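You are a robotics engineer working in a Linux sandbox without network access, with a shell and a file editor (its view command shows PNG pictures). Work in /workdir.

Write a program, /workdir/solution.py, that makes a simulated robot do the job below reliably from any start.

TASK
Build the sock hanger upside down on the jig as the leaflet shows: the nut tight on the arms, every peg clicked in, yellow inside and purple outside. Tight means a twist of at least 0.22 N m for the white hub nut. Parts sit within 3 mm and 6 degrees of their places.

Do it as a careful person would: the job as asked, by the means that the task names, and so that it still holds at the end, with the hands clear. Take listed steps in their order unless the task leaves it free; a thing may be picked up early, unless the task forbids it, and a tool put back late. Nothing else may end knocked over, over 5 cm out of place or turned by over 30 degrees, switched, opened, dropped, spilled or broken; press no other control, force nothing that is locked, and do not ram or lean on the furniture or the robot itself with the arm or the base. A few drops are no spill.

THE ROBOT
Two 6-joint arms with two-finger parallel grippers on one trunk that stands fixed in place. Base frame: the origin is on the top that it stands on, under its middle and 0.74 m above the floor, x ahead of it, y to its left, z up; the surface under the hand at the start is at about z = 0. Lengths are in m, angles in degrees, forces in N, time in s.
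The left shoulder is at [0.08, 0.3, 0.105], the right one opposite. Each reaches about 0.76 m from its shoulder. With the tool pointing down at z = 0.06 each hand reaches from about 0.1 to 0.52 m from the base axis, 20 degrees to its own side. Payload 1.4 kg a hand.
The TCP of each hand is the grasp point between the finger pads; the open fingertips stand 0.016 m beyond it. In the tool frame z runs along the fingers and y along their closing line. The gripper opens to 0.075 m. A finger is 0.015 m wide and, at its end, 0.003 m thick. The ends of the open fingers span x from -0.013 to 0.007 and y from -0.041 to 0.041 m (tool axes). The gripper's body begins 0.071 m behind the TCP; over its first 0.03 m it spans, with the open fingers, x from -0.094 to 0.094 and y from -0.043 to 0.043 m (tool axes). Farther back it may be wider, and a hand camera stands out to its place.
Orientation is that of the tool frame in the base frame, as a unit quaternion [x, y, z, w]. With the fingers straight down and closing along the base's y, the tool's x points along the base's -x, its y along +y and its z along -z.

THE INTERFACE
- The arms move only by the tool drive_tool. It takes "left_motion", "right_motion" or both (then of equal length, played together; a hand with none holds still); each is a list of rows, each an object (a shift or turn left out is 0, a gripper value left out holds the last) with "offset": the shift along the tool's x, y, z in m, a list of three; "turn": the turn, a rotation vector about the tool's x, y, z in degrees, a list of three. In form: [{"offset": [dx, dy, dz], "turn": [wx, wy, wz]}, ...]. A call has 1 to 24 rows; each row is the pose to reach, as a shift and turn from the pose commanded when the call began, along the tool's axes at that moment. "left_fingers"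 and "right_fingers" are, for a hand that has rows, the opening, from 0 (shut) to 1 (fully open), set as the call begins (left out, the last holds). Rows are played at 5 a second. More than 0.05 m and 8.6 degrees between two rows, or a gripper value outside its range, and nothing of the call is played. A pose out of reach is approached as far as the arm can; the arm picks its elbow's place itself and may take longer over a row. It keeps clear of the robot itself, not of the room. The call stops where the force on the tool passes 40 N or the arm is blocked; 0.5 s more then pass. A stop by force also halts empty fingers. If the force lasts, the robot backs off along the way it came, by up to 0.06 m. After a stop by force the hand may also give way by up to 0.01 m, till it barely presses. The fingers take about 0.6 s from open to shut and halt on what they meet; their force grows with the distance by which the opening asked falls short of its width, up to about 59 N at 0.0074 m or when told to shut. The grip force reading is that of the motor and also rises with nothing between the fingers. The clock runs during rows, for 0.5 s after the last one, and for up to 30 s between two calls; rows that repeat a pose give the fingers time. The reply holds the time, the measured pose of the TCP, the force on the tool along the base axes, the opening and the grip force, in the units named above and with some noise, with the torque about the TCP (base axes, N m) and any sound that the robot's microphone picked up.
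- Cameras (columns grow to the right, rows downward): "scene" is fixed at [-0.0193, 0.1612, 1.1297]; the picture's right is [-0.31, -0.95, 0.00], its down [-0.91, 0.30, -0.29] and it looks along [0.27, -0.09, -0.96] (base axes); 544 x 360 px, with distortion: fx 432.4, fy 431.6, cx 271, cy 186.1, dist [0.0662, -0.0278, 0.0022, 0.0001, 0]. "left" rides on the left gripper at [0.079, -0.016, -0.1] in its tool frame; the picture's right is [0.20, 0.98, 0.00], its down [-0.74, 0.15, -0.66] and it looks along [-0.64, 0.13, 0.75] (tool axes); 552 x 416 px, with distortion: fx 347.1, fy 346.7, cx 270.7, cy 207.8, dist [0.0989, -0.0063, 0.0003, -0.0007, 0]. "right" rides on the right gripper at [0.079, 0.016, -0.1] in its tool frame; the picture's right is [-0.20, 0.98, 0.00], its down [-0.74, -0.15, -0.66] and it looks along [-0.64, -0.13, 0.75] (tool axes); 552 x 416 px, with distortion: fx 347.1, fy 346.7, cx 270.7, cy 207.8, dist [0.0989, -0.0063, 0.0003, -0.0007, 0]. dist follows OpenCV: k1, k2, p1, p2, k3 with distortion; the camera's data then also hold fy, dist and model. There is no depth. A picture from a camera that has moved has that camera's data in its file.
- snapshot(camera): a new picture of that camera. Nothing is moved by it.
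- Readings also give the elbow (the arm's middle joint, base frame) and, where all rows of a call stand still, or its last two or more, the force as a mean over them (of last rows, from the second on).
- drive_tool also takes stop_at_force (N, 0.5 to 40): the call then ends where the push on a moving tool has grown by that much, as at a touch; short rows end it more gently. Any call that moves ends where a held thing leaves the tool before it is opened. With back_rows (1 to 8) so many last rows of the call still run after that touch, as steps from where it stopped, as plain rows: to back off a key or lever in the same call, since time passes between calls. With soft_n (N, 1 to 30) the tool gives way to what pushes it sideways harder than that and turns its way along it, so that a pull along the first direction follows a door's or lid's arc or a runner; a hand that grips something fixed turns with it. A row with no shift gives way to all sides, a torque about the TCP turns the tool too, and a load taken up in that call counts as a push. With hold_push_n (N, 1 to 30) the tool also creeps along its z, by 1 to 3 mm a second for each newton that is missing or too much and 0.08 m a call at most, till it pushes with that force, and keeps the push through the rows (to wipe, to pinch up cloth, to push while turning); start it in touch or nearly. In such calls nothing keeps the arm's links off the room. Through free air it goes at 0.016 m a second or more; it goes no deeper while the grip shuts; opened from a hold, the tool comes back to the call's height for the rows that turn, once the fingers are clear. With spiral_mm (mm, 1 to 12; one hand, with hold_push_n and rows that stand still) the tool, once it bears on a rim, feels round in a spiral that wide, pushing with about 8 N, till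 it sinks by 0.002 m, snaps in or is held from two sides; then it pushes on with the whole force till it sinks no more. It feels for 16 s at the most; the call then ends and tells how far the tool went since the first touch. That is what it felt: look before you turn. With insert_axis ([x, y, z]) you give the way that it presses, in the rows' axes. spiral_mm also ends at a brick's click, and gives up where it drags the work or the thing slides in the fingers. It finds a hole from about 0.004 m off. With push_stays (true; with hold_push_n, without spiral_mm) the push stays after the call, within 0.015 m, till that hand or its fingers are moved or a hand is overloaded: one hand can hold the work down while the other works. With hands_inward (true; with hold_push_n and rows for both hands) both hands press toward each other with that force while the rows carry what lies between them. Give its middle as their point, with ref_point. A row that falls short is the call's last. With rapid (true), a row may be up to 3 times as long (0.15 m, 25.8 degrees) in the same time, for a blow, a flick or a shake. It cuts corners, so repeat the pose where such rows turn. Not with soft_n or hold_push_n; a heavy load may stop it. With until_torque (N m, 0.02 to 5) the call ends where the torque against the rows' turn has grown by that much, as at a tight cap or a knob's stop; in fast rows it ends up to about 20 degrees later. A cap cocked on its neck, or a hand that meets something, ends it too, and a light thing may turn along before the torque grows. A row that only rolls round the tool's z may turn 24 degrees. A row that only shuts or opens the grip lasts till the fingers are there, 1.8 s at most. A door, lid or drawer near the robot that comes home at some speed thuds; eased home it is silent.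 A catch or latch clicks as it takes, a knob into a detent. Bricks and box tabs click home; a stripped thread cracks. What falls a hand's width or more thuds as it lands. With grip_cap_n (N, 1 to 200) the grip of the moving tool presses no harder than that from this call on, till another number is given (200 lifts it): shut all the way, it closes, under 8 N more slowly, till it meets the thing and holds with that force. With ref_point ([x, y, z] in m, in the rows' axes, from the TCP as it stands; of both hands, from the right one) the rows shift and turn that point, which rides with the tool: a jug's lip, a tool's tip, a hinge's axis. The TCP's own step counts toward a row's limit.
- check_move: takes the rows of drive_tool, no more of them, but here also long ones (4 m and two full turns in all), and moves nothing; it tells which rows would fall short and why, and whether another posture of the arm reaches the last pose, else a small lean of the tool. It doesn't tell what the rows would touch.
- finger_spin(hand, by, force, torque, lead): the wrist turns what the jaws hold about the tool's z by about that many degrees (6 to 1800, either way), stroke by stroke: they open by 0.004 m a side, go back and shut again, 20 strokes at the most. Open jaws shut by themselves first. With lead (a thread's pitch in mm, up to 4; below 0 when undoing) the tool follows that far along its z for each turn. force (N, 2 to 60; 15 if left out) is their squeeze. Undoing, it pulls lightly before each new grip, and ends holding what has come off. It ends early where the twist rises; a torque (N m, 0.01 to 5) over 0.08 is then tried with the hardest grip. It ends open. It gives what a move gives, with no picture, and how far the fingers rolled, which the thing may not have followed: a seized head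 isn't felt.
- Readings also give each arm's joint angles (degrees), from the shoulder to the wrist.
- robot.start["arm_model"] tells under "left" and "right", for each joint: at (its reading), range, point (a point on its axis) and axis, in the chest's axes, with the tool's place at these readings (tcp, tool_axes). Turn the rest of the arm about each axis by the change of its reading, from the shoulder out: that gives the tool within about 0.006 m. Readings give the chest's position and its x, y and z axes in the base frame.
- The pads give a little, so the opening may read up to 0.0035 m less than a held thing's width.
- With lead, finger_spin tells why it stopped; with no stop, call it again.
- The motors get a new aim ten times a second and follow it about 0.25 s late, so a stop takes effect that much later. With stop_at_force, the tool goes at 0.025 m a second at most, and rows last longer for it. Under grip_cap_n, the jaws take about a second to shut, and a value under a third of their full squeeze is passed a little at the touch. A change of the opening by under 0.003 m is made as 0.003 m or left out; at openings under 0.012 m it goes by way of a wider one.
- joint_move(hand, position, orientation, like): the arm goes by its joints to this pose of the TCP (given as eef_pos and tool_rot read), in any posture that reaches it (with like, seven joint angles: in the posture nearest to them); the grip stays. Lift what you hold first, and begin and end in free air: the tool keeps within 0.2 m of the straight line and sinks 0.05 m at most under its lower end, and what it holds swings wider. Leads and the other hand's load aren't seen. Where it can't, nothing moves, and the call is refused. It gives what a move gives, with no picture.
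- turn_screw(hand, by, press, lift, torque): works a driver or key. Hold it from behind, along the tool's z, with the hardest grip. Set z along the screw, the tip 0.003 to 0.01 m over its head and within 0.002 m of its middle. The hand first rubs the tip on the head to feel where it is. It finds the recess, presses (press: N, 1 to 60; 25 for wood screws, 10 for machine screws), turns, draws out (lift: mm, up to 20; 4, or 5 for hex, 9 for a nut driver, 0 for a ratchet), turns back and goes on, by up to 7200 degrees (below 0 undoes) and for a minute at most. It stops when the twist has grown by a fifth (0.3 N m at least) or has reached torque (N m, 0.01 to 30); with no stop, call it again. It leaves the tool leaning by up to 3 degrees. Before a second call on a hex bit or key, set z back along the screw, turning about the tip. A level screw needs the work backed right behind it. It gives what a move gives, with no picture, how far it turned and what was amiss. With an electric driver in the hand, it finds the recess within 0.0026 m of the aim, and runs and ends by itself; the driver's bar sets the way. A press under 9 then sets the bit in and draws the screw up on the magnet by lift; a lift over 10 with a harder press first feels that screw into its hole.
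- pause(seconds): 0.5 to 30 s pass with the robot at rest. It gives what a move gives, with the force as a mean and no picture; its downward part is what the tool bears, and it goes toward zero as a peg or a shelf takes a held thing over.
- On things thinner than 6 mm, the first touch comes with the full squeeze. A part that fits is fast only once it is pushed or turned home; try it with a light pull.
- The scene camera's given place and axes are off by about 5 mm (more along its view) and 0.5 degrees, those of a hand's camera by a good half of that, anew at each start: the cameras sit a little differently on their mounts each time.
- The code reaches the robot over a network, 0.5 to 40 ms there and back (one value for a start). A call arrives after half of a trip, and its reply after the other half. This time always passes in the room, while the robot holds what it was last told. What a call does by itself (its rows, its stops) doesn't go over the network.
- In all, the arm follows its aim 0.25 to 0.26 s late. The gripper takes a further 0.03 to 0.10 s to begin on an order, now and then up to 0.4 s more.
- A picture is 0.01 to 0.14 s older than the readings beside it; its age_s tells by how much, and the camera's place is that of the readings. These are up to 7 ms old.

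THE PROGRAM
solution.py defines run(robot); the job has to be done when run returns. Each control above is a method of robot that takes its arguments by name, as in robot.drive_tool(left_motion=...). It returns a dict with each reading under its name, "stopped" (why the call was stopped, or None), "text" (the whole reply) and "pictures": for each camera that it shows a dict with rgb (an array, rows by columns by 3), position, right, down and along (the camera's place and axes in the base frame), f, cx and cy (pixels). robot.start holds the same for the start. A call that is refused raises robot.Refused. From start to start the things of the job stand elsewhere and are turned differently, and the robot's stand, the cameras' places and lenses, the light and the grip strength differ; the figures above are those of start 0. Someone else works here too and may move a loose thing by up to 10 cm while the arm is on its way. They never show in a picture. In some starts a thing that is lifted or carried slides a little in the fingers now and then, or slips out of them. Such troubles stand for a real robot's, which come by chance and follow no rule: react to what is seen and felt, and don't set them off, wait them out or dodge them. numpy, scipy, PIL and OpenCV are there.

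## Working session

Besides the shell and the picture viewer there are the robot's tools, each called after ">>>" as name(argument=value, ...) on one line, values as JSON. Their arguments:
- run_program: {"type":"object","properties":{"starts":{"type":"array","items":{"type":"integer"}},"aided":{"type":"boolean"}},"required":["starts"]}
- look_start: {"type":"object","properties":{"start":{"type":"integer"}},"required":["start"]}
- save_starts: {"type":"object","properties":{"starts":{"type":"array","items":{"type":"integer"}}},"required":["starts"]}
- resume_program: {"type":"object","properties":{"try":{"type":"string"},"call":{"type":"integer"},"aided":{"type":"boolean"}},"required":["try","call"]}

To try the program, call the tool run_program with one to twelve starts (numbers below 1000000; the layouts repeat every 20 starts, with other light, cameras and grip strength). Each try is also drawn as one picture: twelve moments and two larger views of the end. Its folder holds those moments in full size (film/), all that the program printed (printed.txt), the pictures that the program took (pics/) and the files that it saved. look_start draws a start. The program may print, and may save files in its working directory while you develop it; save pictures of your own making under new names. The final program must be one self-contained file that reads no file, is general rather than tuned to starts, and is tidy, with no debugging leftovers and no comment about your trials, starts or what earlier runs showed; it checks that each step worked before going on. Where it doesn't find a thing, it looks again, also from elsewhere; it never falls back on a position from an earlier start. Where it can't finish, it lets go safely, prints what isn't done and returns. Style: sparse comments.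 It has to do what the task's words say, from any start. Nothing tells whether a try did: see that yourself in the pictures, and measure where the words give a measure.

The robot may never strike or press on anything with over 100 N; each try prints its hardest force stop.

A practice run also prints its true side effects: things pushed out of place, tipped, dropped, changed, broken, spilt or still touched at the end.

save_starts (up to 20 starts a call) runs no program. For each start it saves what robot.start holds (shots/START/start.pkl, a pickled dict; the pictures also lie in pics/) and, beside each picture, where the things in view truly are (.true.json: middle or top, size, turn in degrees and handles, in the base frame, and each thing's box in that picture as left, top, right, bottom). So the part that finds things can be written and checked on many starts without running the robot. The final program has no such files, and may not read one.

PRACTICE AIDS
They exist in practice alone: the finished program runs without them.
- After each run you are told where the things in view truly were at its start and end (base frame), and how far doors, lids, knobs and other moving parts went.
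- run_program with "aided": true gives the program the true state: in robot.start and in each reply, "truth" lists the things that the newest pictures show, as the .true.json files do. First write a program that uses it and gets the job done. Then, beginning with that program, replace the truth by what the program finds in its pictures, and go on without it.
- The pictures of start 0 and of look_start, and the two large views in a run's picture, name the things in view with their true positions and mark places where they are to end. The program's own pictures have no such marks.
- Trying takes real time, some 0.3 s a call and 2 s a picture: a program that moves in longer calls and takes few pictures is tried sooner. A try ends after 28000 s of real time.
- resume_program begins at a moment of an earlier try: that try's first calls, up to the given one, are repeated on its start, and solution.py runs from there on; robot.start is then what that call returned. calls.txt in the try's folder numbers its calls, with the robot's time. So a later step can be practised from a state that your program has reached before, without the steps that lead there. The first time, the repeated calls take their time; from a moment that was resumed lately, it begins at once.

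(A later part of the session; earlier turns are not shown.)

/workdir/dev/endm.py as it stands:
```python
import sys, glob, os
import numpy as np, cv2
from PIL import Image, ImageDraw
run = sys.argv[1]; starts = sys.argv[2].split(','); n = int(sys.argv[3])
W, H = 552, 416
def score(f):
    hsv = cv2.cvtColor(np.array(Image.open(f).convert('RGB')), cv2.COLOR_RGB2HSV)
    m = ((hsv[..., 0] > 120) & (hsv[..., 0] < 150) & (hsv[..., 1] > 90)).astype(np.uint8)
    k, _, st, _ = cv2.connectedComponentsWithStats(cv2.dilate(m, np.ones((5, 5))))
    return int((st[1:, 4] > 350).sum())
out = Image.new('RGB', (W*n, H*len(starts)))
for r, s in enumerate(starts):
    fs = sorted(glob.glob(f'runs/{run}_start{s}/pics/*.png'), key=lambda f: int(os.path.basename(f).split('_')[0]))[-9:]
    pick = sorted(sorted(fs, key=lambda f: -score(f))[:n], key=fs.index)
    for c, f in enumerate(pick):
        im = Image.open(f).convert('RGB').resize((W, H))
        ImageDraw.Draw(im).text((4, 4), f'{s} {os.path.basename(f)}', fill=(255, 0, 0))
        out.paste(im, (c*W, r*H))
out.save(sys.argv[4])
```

View /workdir/v/end_a.png

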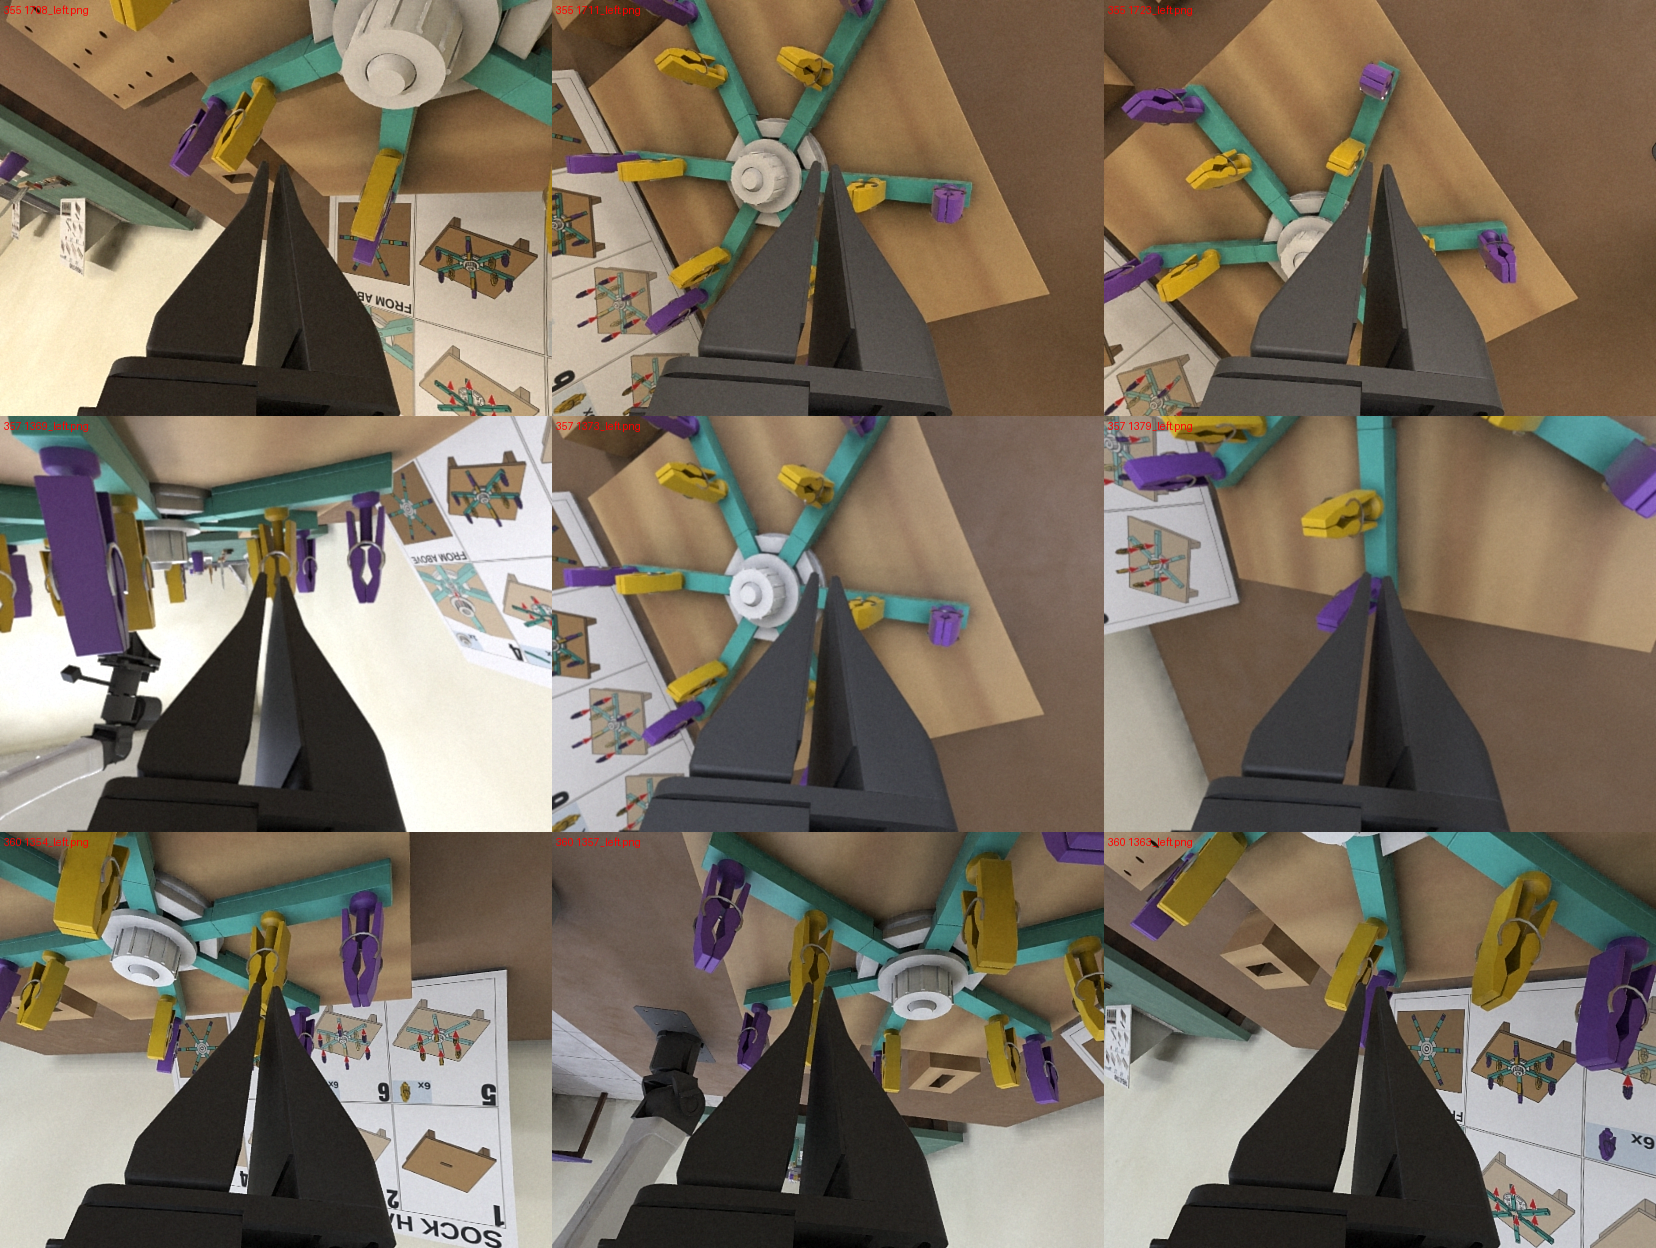

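View /workdir/v/end_b.png

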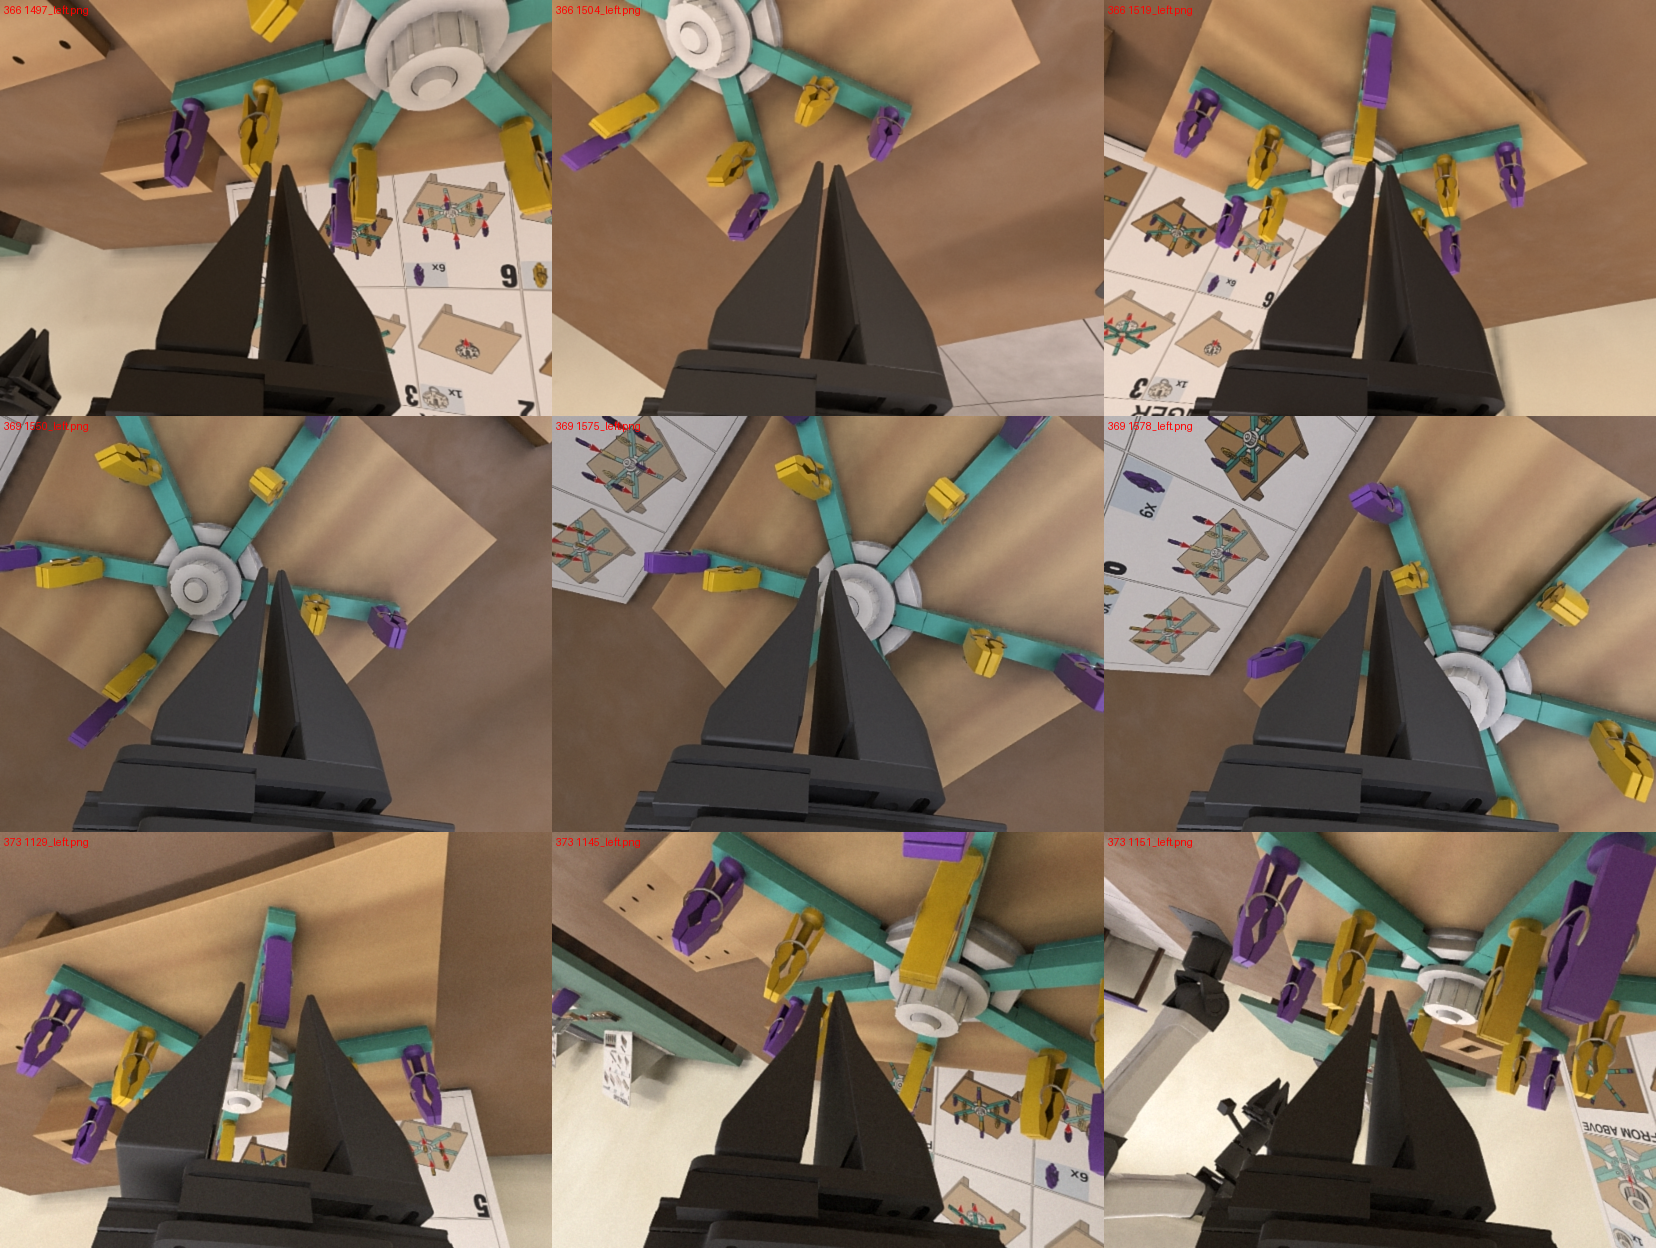

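>>> run_program(starts=[361,362,364,365,368,374])

```text
start 361: the program ran to its end; ended at 2147 s after 1347 calls; force stops 0; side effects: none; picture: runs/066_start361/film.png
truly, at the start (base frame, m): hanger hub middle [0.573, 0.049, 0.03], turned -85.0 degrees; hanger arm middle [0.173, 0.436, 0.008], turned 9.0 degrees; hanger arm middle [0.568, 0.54, 0.008], turned -101.0 degrees; hanger arm middle [0.151, 0.611, 0.008], turned -166.0 degrees; hanger arm middle [0.44, 0.564, 0.008], turned 97.0 degrees; hanger arm middle [0.244, 0.705, 0.008], turned -20.0 degrees; hanger arm middle [0.363, 0.608, 0.008], turned -89.0 degrees; yellow hanger peg middle [0.277, 0.11, 0.037], turned -90.0 degrees; yellow hanger peg middle [0.325, 0.06, 0.037], turned -90.0 degrees; yellow hanger peg middle [0.277, 0.01, 0.037], turned -90.0 degrees; yellow hanger peg middle [0.325, -0.04, 0.037], turned -90.0 degrees; yellow hanger peg middle [0.373, 0.06, 0.037], turned -90.0 degrees; yellow hanger peg middle [0.373, 0.01, 0.037], turned -90.0 degrees; purple hanger peg middle [0.277, 0.06, 0.037], turned -90.0 degrees; purple hanger peg middle [0.325, 0.11, 0.037], turned -90.0 degrees; purple hanger peg middle [0.325, 0.01, 0.037], turned -90.0 degrees
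truly, at the end (base frame, m): hanger hub middle [0.39, 0.35, 0.062], turned -90.0 degrees; hanger arm middle [0.457, 0.312, 0.078], turned -30.0 degrees; hanger arm middle [0.323, 0.312, 0.078], turned -151.0 degrees; hanger arm middle [0.39, 0.273, 0.078], turned -90.0 degrees; hanger arm middle [0.457, 0.388, 0.078], turned 31.0 degrees; hanger arm middle [0.389, 0.426, 0.078], turned 90.0 degrees; hanger arm middle [0.323, 0.388, 0.078], turned 150.0 degrees; white hub nut middle [0.39, 0.35, 0.096], turned 91.0 degrees; yellow hanger peg middle [0.32, 0.39, 0.106], turned -30.0 degrees; yellow hanger peg middle [0.46, 0.31, 0.106], turned -30.0 degrees; yellow hanger peg middle [0.321, 0.31, 0.106], turned 29.0 degrees; yellow hanger peg middle [0.459, 0.39, 0.106], turned 30.0 degrees; yellow hanger peg middle [0.389, 0.43, 0.106], turned -90.0 degrees; yellow hanger peg middle [0.39, 0.27, 0.106], turned -90.0 degrees; purple hanger peg middle [0.28, 0.413, 0.107], turned -31.0 degrees; purple hanger peg middle [0.499, 0.287, 0.106], turned -31.0 degrees
The sock hanger is built, true to 0.9 mm.

start 362: the program ran to its end; ended at 1825 s after 1146 calls; force stops 0; side effects: none; picture: runs/066_start362/film.png
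truly, at the start (base frame, m): hanger hub middle [0.495, -0.245, 0.056], turned -90.0 degrees; hanger arm middle [0.245, 0.248, 0.008], turned 80.0 degrees; hanger arm middle [0.215, 0.014, 0.008], turned -140.0 degrees; hanger arm middle [0.438, 0.224, 0.008], turned 135.0 degrees; hanger arm middle [0.353, 0.213, 0.008], turned 80.0 degrees; hanger arm middle [0.443, 0.415, 0.008], turned 16.0 degrees; hanger arm middle [0.573, 0.316, 0.008], turned -111.0 degrees; white hub nut middle [0.459, -0.44, 0.011], turned 70.0 degrees; yellow hanger peg middle [0.277, -0.24, 0.037], turned -90.0 degrees; yellow hanger peg middle [0.325, -0.29, 0.037], turned -90.0 degrees; yellow hanger peg middle [0.277, -0.34, 0.037], turned -90.0 degrees; yellow hanger peg middle [0.325, -0.39, 0.037], turned -90.0 degrees; yellow hanger peg middle [0.373, -0.29, 0.037], turned -90.0 degrees; yellow hanger peg middle [0.373, -0.34, 0.037], turned -90.0 degrees; purple hanger peg middle [0.277, -0.29, 0.037], turned -90.0 degrees; purple hanger peg middle [0.277, -0.39, 0.037], turned -90.0 degrees
truly, at the end (base frame, m): hanger hub middle [0.39, 0.0, 0.062], turned -90.0 degrees; hanger arm middle [0.457, 0.039, 0.078], turned 30.0 degrees; hanger arm middle [0.39, -0.077, 0.078], turned -90.0 degrees; hanger arm middle [0.323, 0.038, 0.078], turned 150.0 degrees; hanger arm middle [0.39, 0.077, 0.078], turned 90.0 degrees; hanger arm middle [0.457, -0.038, 0.078], turned -30.0 degrees; hanger arm middle [0.324, -0.038, 0.078], turned -151.0 degrees; white hub nut middle [0.39, 0.0, 0.096], turned 126.0 degrees; yellow hanger peg middle [0.321, -0.039, 0.106], turned -151.0 degrees; yellow hanger peg middle [0.321, 0.04, 0.106], turned -30.0 degrees; yellow hanger peg middle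 [0.39, -0.08, 0.106], turned -89.0 degrees; yellow hanger peg middle [0.46, 0.04, 0.106], turned 31.0 degrees; yellow hanger peg middle [0.459, -0.04, 0.106], turned -30.0 degrees; yellow hanger peg middle [0.39, 0.081, 0.106], turned 91.0 degrees; purple hanger peg middle [0.39, 0.127, 0.106], turned -90.0 degrees; purple hanger peg middle [0.28, -0.062, 0.106], turned 29.0 degrees
The sock hanger is built, true to 1.3 mm.

start 364: the program ran to its end; ended at 2202 s after 1370 calls; force stops 1, the hardest at 40 N; side effects: none; picture: runs/066_start364/film.png
truly, at the start (base frame, m): hanger hub middle [0.434, -0.271, 0.041], turned -78.0 degrees; hanger arm middle [0.282, 0.274, 0.008], turned 119.0 degrees; hanger arm middle [0.25, 0.372, 0.008], turned -9.0 degrees; hanger arm middle [0.124, 0.215, 0.008], turned 90.0 degrees; hanger arm middle [0.506, 0.335, 0.008], turned -169.0 degrees; hanger arm middle [0.44, 0.242, 0.008], turned 1.0 degrees; hanger arm middle [0.381, 0.455, 0.008], turned 10.0 degrees; white hub nut middle [0.65, -0.242, 0.011], turned -3.0 degrees; yellow hanger peg middle [0.277, -0.19, 0.037], turned -90.0 degrees; yellow hanger peg middle [0.325, -0.24, 0.037], turned -90.0 degrees; yellow hanger peg middle [0.277, -0.29, 0.037], turned -90.0 degrees; yellow hanger peg middle [0.325, -0.34, 0.037], turned -90.0 degrees; yellow hanger peg middle [0.373, -0.24, 0.037], turned -90.0 degrees; yellow hanger peg middle [0.373, -0.29, 0.037], turned -90.0 degrees; purple hanger peg middle [0.277, -0.24, 0.037], turned -90.0 degrees; purple hanger peg middle [0.277, -0.34, 0.037], turned -90.0 degrees
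truly, at the end (base frame, m): hanger hub middle [0.39, 0.05, 0.062], turned -90.0 degrees; hanger arm middle [0.391, 0.127, 0.078], turned 90.0 degrees; hanger arm middle [0.457, 0.088, 0.078], turned 31.0 degrees; hanger arm middle [0.323, 0.012, 0.078], turned -150.0 degrees; hanger arm middle [0.456, 0.011, 0.078], turned -30.0 degrees; hanger arm middle [0.39, -0.027, 0.078], turned -90.0 degrees; white hub nut middle [0.39, 0.05, 0.096], turned 15.0 degrees; yellow hanger peg middle [0.459, 0.09, 0.106], turned 30.0 degrees; yellow hanger peg middle [0.32, 0.01, 0.106], turned -149.0 degrees; yellow hanger peg middle [0.391, 0.13, 0.107], turned -90.0 degrees; yellow hanger peg middle [0.39, -0.03, 0.106], turned -90.0 degrees; yellow hanger peg middle [0.459, 0.009, 0.106], turned -30.0 degrees; purple hanger peg middle [0.391, 0.176, 0.106], turned -92.0 degrees; purple hanger peg middle [0.389, -0.076, 0.107], turned -92.0 degrees; purple hanger peg middle [0.499, 0.114, 0.106], turned 30.0 degrees; purple hanger peg middle [0.281, -0.012, 0.107], turned -151.0 degrees
The sock hanger is built, true to 1.7 mm.

start 365: the program ran to its end; ended at 2265 s after 1316 calls; force stops 0; side effects: none; picture: runs/066_start365/film.png
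truly, at the start (base frame, m): hanger hub middle [0.395, -0.145, 0.056], turned -90.0 degrees; hanger arm middle [0.134, 0.287, 0.008], turned -96.0 degrees; hanger arm middle [0.105, 0.43, 0.008], turned 164.0 degrees; hanger arm middle [0.456, 0.228, 0.008], turned 80.0 degrees; hanger arm middle [0.492, 0.422, 0.008], turned -166.0 degrees; hanger arm middle [0.39, 0.458, 0.008], turned -94.0 degrees; white hub nut middle [0.439, -0.283, 0.011], turned 136.0 degrees; yellow hanger peg middle [0.177, -0.14, 0.037], turned -90.0 degrees; yellow hanger peg middle [0.225, -0.19, 0.037], turned -90.0 degrees; yellow hanger peg middle [0.177, -0.24, 0.037], turned -90.0 degrees; yellow hanger peg middle [0.225, -0.29, 0.037], turned -90.0 degrees; yellow hanger peg middle [0.273, -0.19, 0.037], turned -90.0 degrees; yellow hanger peg middle [0.273, -0.24, 0.037], turned -90.0 degrees; purple hanger peg middle [0.177, -0.19, 0.037], turned -90.0 degrees; purple hanger peg middle [0.177, -0.29, 0.037], turned -90.0 degrees; purple hanger peg middle [0.225, -0.14, 0.037], turned -90.0 degrees
truly, at the end (base frame, m): hanger hub middle [0.289, 0.1, 0.062], turned -90.0 degrees; hanger arm middle [0.29, 0.024, 0.078], turned -89.0 degrees; hanger arm middle [0.357, 0.139, 0.078], turned 30.0 degrees; hanger arm middle [0.356, 0.062, 0.078], turned -29.0 degrees; hanger arm middle [0.223, 0.063, 0.078], turned -151.0 degrees; hanger arm middle [0.222, 0.139, 0.078], turned 150.0 degrees; hanger arm middle [0.289, 0.177, 0.078], turned 91.0 degrees; white hub nut middle [0.289, 0.1, 0.096], turned -177.0 degrees; yellow hanger peg middle [0.289, 0.18, 0.106], turned -89.0 degrees; yellow hanger peg middle [0.359, 0.14, 0.106], turned 29.0 degrees; yellow hanger peg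 middle [0.29, 0.021, 0.106], turned -87.0 degrees; yellow hanger peg middle [0.22, 0.061, 0.107], turned -150.0 degrees; yellow hanger peg middle [0.22, 0.141, 0.106], turned -29.0 degrees; yellow hanger peg middle [0.359, 0.061, 0.106], turned -28.0 degrees; purple hanger peg middle [0.399, 0.163, 0.106], turned 30.0 degrees; purple hanger peg middle [0.399, 0.038, 0.106], turned -28.0 degrees
The sock hanger is built, true to 1.3 mm.

start 368: the program ran to its end; ended at 2235 s after 1395 calls; force stops 0; side effects: none; picture: runs/066_start368/film.png
truly, at the start (base frame, m): hanger hub middle [0.26, -0.342, 0.041], turned -5.0 degrees; hanger arm middle [0.484, 0.574, 0.008], turned -49.0 degrees; hanger arm middle [0.437, 0.328, 0.008], turned -26.0 degrees; hanger arm middle [0.406, 0.432, 0.008], turned -48.0 degrees; hanger arm middle [0.178, 0.455, 0.008], turned -125.0 degrees; hanger arm middle [0.292, 0.435, 0.008], turned 79.0 degrees; white hub nut middle [0.169, -0.121, 0.011], turned 28.0 degrees; yellow hanger peg middle [0.277, -0.09, 0.037], turned -90.0 degrees; yellow hanger peg middle [0.325, -0.14, 0.037], turned -90.0 degrees; yellow hanger peg middle [0.277, -0.19, 0.037], turned -90.0 degrees; yellow hanger peg middle [0.325, -0.24, 0.037], turned -90.0 degrees; yellow hanger peg middle [0.373, -0.14, 0.037], turned -90.0 degrees; yellow hanger peg middle [0.373, -0.19, 0.037], turned -90.0 degrees; purple hanger peg middle [0.277, -0.14, 0.037], turned -90.0 degrees; purple hanger peg middle [0.277, -0.24, 0.037], turned -90.0 degrees; purple hanger peg middle [0.325, -0.09, 0.037], turned -90.0 degrees
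truly, at the end (base frame, m): hanger hub middle [0.39, 0.151, 0.062], turned -90.0 degrees; hanger arm middle [0.391, 0.227, 0.078], turned 90.0 degrees; hanger arm middle [0.456, 0.189, 0.078], turned 30.0 degrees; hanger arm middle [0.457, 0.112, 0.078], turned -30.0 degrees; hanger arm middle [0.324, 0.19, 0.078], turned 150.0 degrees; hanger arm middle [0.324, 0.112, 0.078], turned -150.0 degrees; hanger arm middle [0.39, 0.074, 0.078], turned -90.0 degrees; white hub nut middle [0.39, 0.151, 0.096], turned 61.0 degrees; yellow hanger peg middle [0.391, 0.231, 0.106], turned -91.0 degrees; yellow hanger peg middle [0.321, 0.191, 0.107], turned -30.0 degrees; yellow hanger peg middle [0.459, 0.191, 0.106], turned 29.0 degrees; yellow hanger peg middle [0.39, 0.07, 0.106], turned -89.0 degrees; yellow hanger peg middle [0.46, 0.11, 0.106], turned -32.0 degrees; yellow hanger peg middle [0.321, 0.111, 0.106], turned -148.0 degrees; purple hanger peg middle [0.499, 0.214, 0.107], turned 29.0 degrees; purple hanger peg middle [0.39, 0.024, 0.107], turned -91.0 degrees
The sock hanger is built, true to 1.1 mm.

start 374: the program ran to its end; ended at 2036 s after 1274 calls; force stops 0; side effects: none; picture: runs/066_start374/film.png
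truly, at the start (base frame, m): hanger hub middle [0.571, -0.184, 0.029], turned -80.0 degrees; hanger arm middle [0.13, 0.046, 0.008], turned 84.0 degrees; hanger arm middle [0.312, 0.427, 0.008], turned -22.0 degrees; hanger arm middle [0.244, 0.271, 0.008], turned -135.0 degrees; hanger arm middle [0.339, 0.296, 0.008], turned 102.0 degrees; hanger arm middle [0.546, 0.375, 0.008], turned 136.0 degrees; hanger arm middle [0.445, 0.333, 0.008], turned 86.0 degrees; white hub nut middle [0.166, -0.366, 0.011], turned -131.0 degrees; yellow hanger peg middle [0.277, -0.19, 0.037], turned -90.0 degrees; yellow hanger peg middle [0.325, -0.24, 0.037], turned -90.0 degrees; yellow hanger peg middle [0.277, -0.29, 0.037], turned -90.0 degrees; yellow hanger peg middle [0.325, -0.34, 0.037], turned -90.0 degrees; yellow hanger peg middle [0.373, -0.24, 0.037], turned -90.0 degrees; yellow hanger peg middle [0.373, -0.29, 0.037], turned -90.0 degrees; purple hanger peg middle [0.277, -0.24, 0.037], turned -90.0 degrees; purple hanger peg middle [0.277, -0.34, 0.037], turned -90.0 degrees
truly, at the end (base frame, m): hanger hub middle [0.39, 0.049, 0.062], turned -90.0 degrees; hanger arm middle [0.457, 0.087, 0.078], turned 30.0 degrees; hanger arm middle [0.389, -0.028, 0.078], turned -91.0 degrees; hanger arm middle [0.39, 0.126, 0.078], turned 91.0 degrees; hanger arm middle [0.324, 0.012, 0.078], turned -150.0 degrees; hanger arm middle [0.324, 0.088, 0.078], turned 150.0 degrees; hanger arm middle [0.456, 0.011, 0.078], turned -30.0 degrees; white hub nut middle [0.39, 0.049, 0.096], turned -160.0 degrees; yellow hanger peg middle [0.46, 0.089, 0.106], turned 28.0 degrees; yellow hanger peg middle [0.389, -0.031, 0.106], turned -90.0 degrees; yellow hanger peg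 middle [0.321, 0.089, 0.106], turned -30.0 degrees; yellow hanger peg middle [0.39, 0.129, 0.106], turned -88.0 degrees; yellow hanger peg middle [0.321, 0.01, 0.107], turned -149.0 degrees; yellow hanger peg middle [0.459, 0.009, 0.106], turned -30.0 degrees; purple hanger peg middle [0.39, 0.174, 0.107], turned -89.0 degrees; purple hanger peg middle [0.282, 0.112, 0.106], turned -30.0 degrees
The sock hanger is built, true to 1.6 mm.
```

```bash
cd /workdir; md5sum solution.py final_g.py runs/066_start361/solution.py; python3 dev/endm.py 066 361,362,364 3 v/end_a.png; python3 dev/endm.py 066 365,368,374 3 v/end_b.png; cat runs/06[56]_start*/printed.txt
```

```text
dbf8a5d69485a5621fbb4029aaaeaaec  solution.py
dbf8a5d69485a5621fbb4029aaaeaaec  final_g.py
dbf8a5d69485a5621fbb4029aaaeaaec  runs/066_start361/solution.py
The sock hanger is built, true to 1.7 mm.
The sock hanger is built, true to 1.6 mm.
The sock hanger is built, true to 1.8 mm.
The sock hanger is built, true to 1.8 mm.
The sock hanger is built, true to 1.3 mm.
The sock hanger is built, true to 1.5 mm.
The sock hanger is built, true to 0.9 mm.
The sock hanger is built, true to 1.3 mm.
The sock hanger is built, true to 1.7 mm.
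The sock hanger is built, true to 1.3 mm.
The sock hanger is built, true to 1.1 mm.
The sock hanger is built, true to 1.6 mm.
```

View /workdir/v/end_a.png

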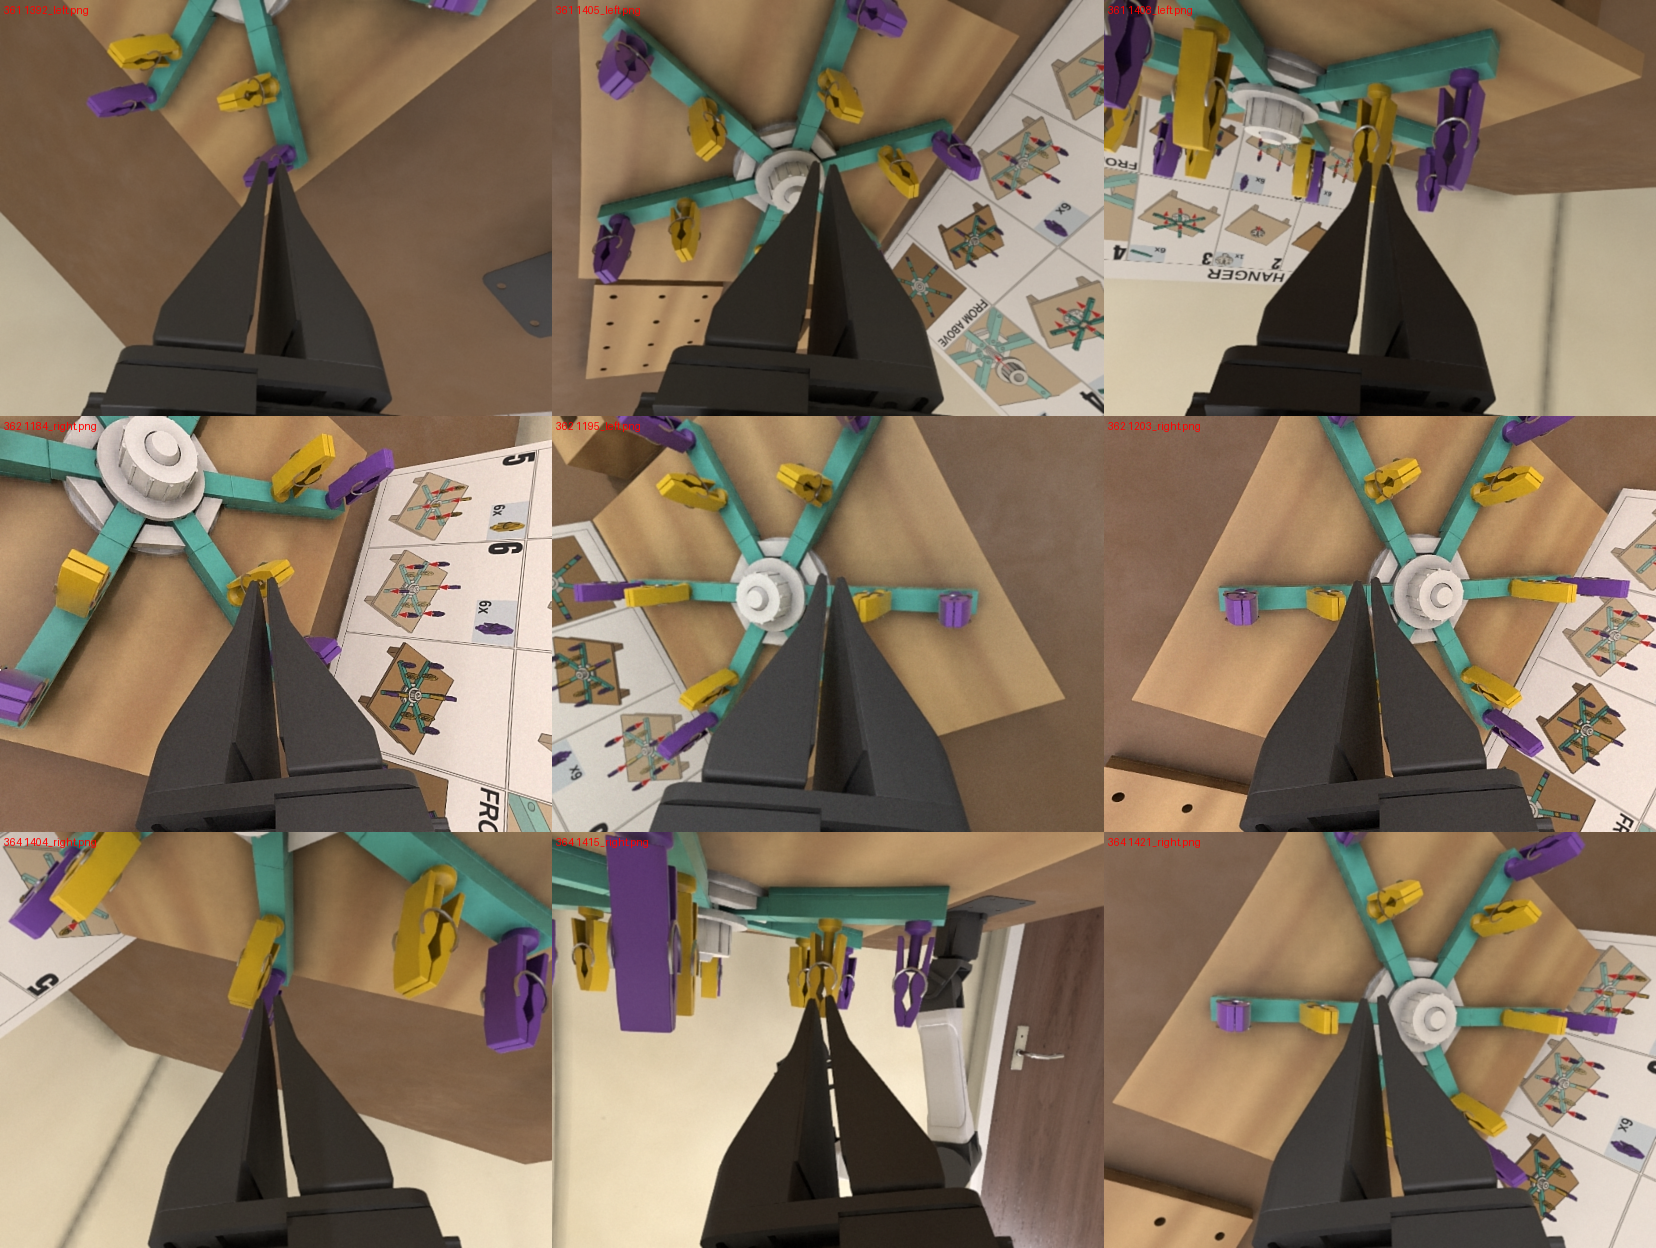

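View /workdir/v/end_b.png

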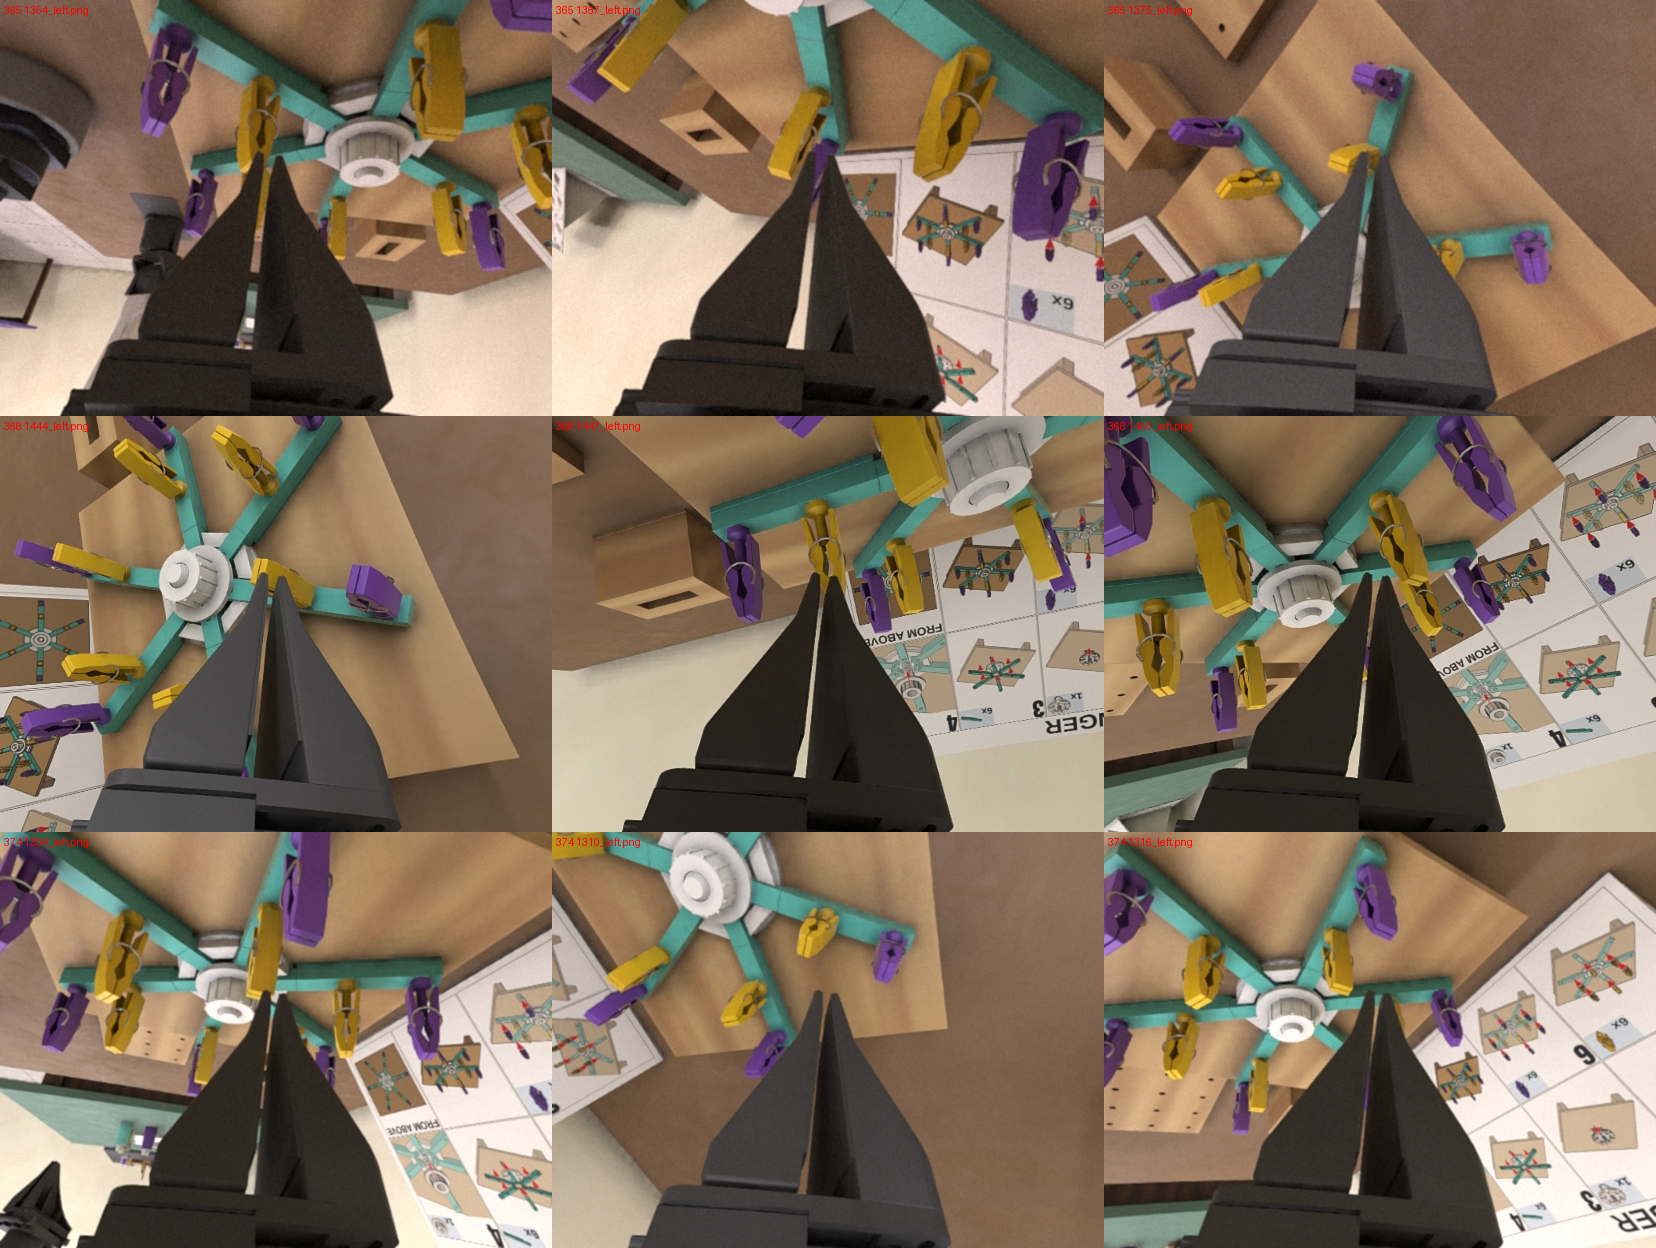

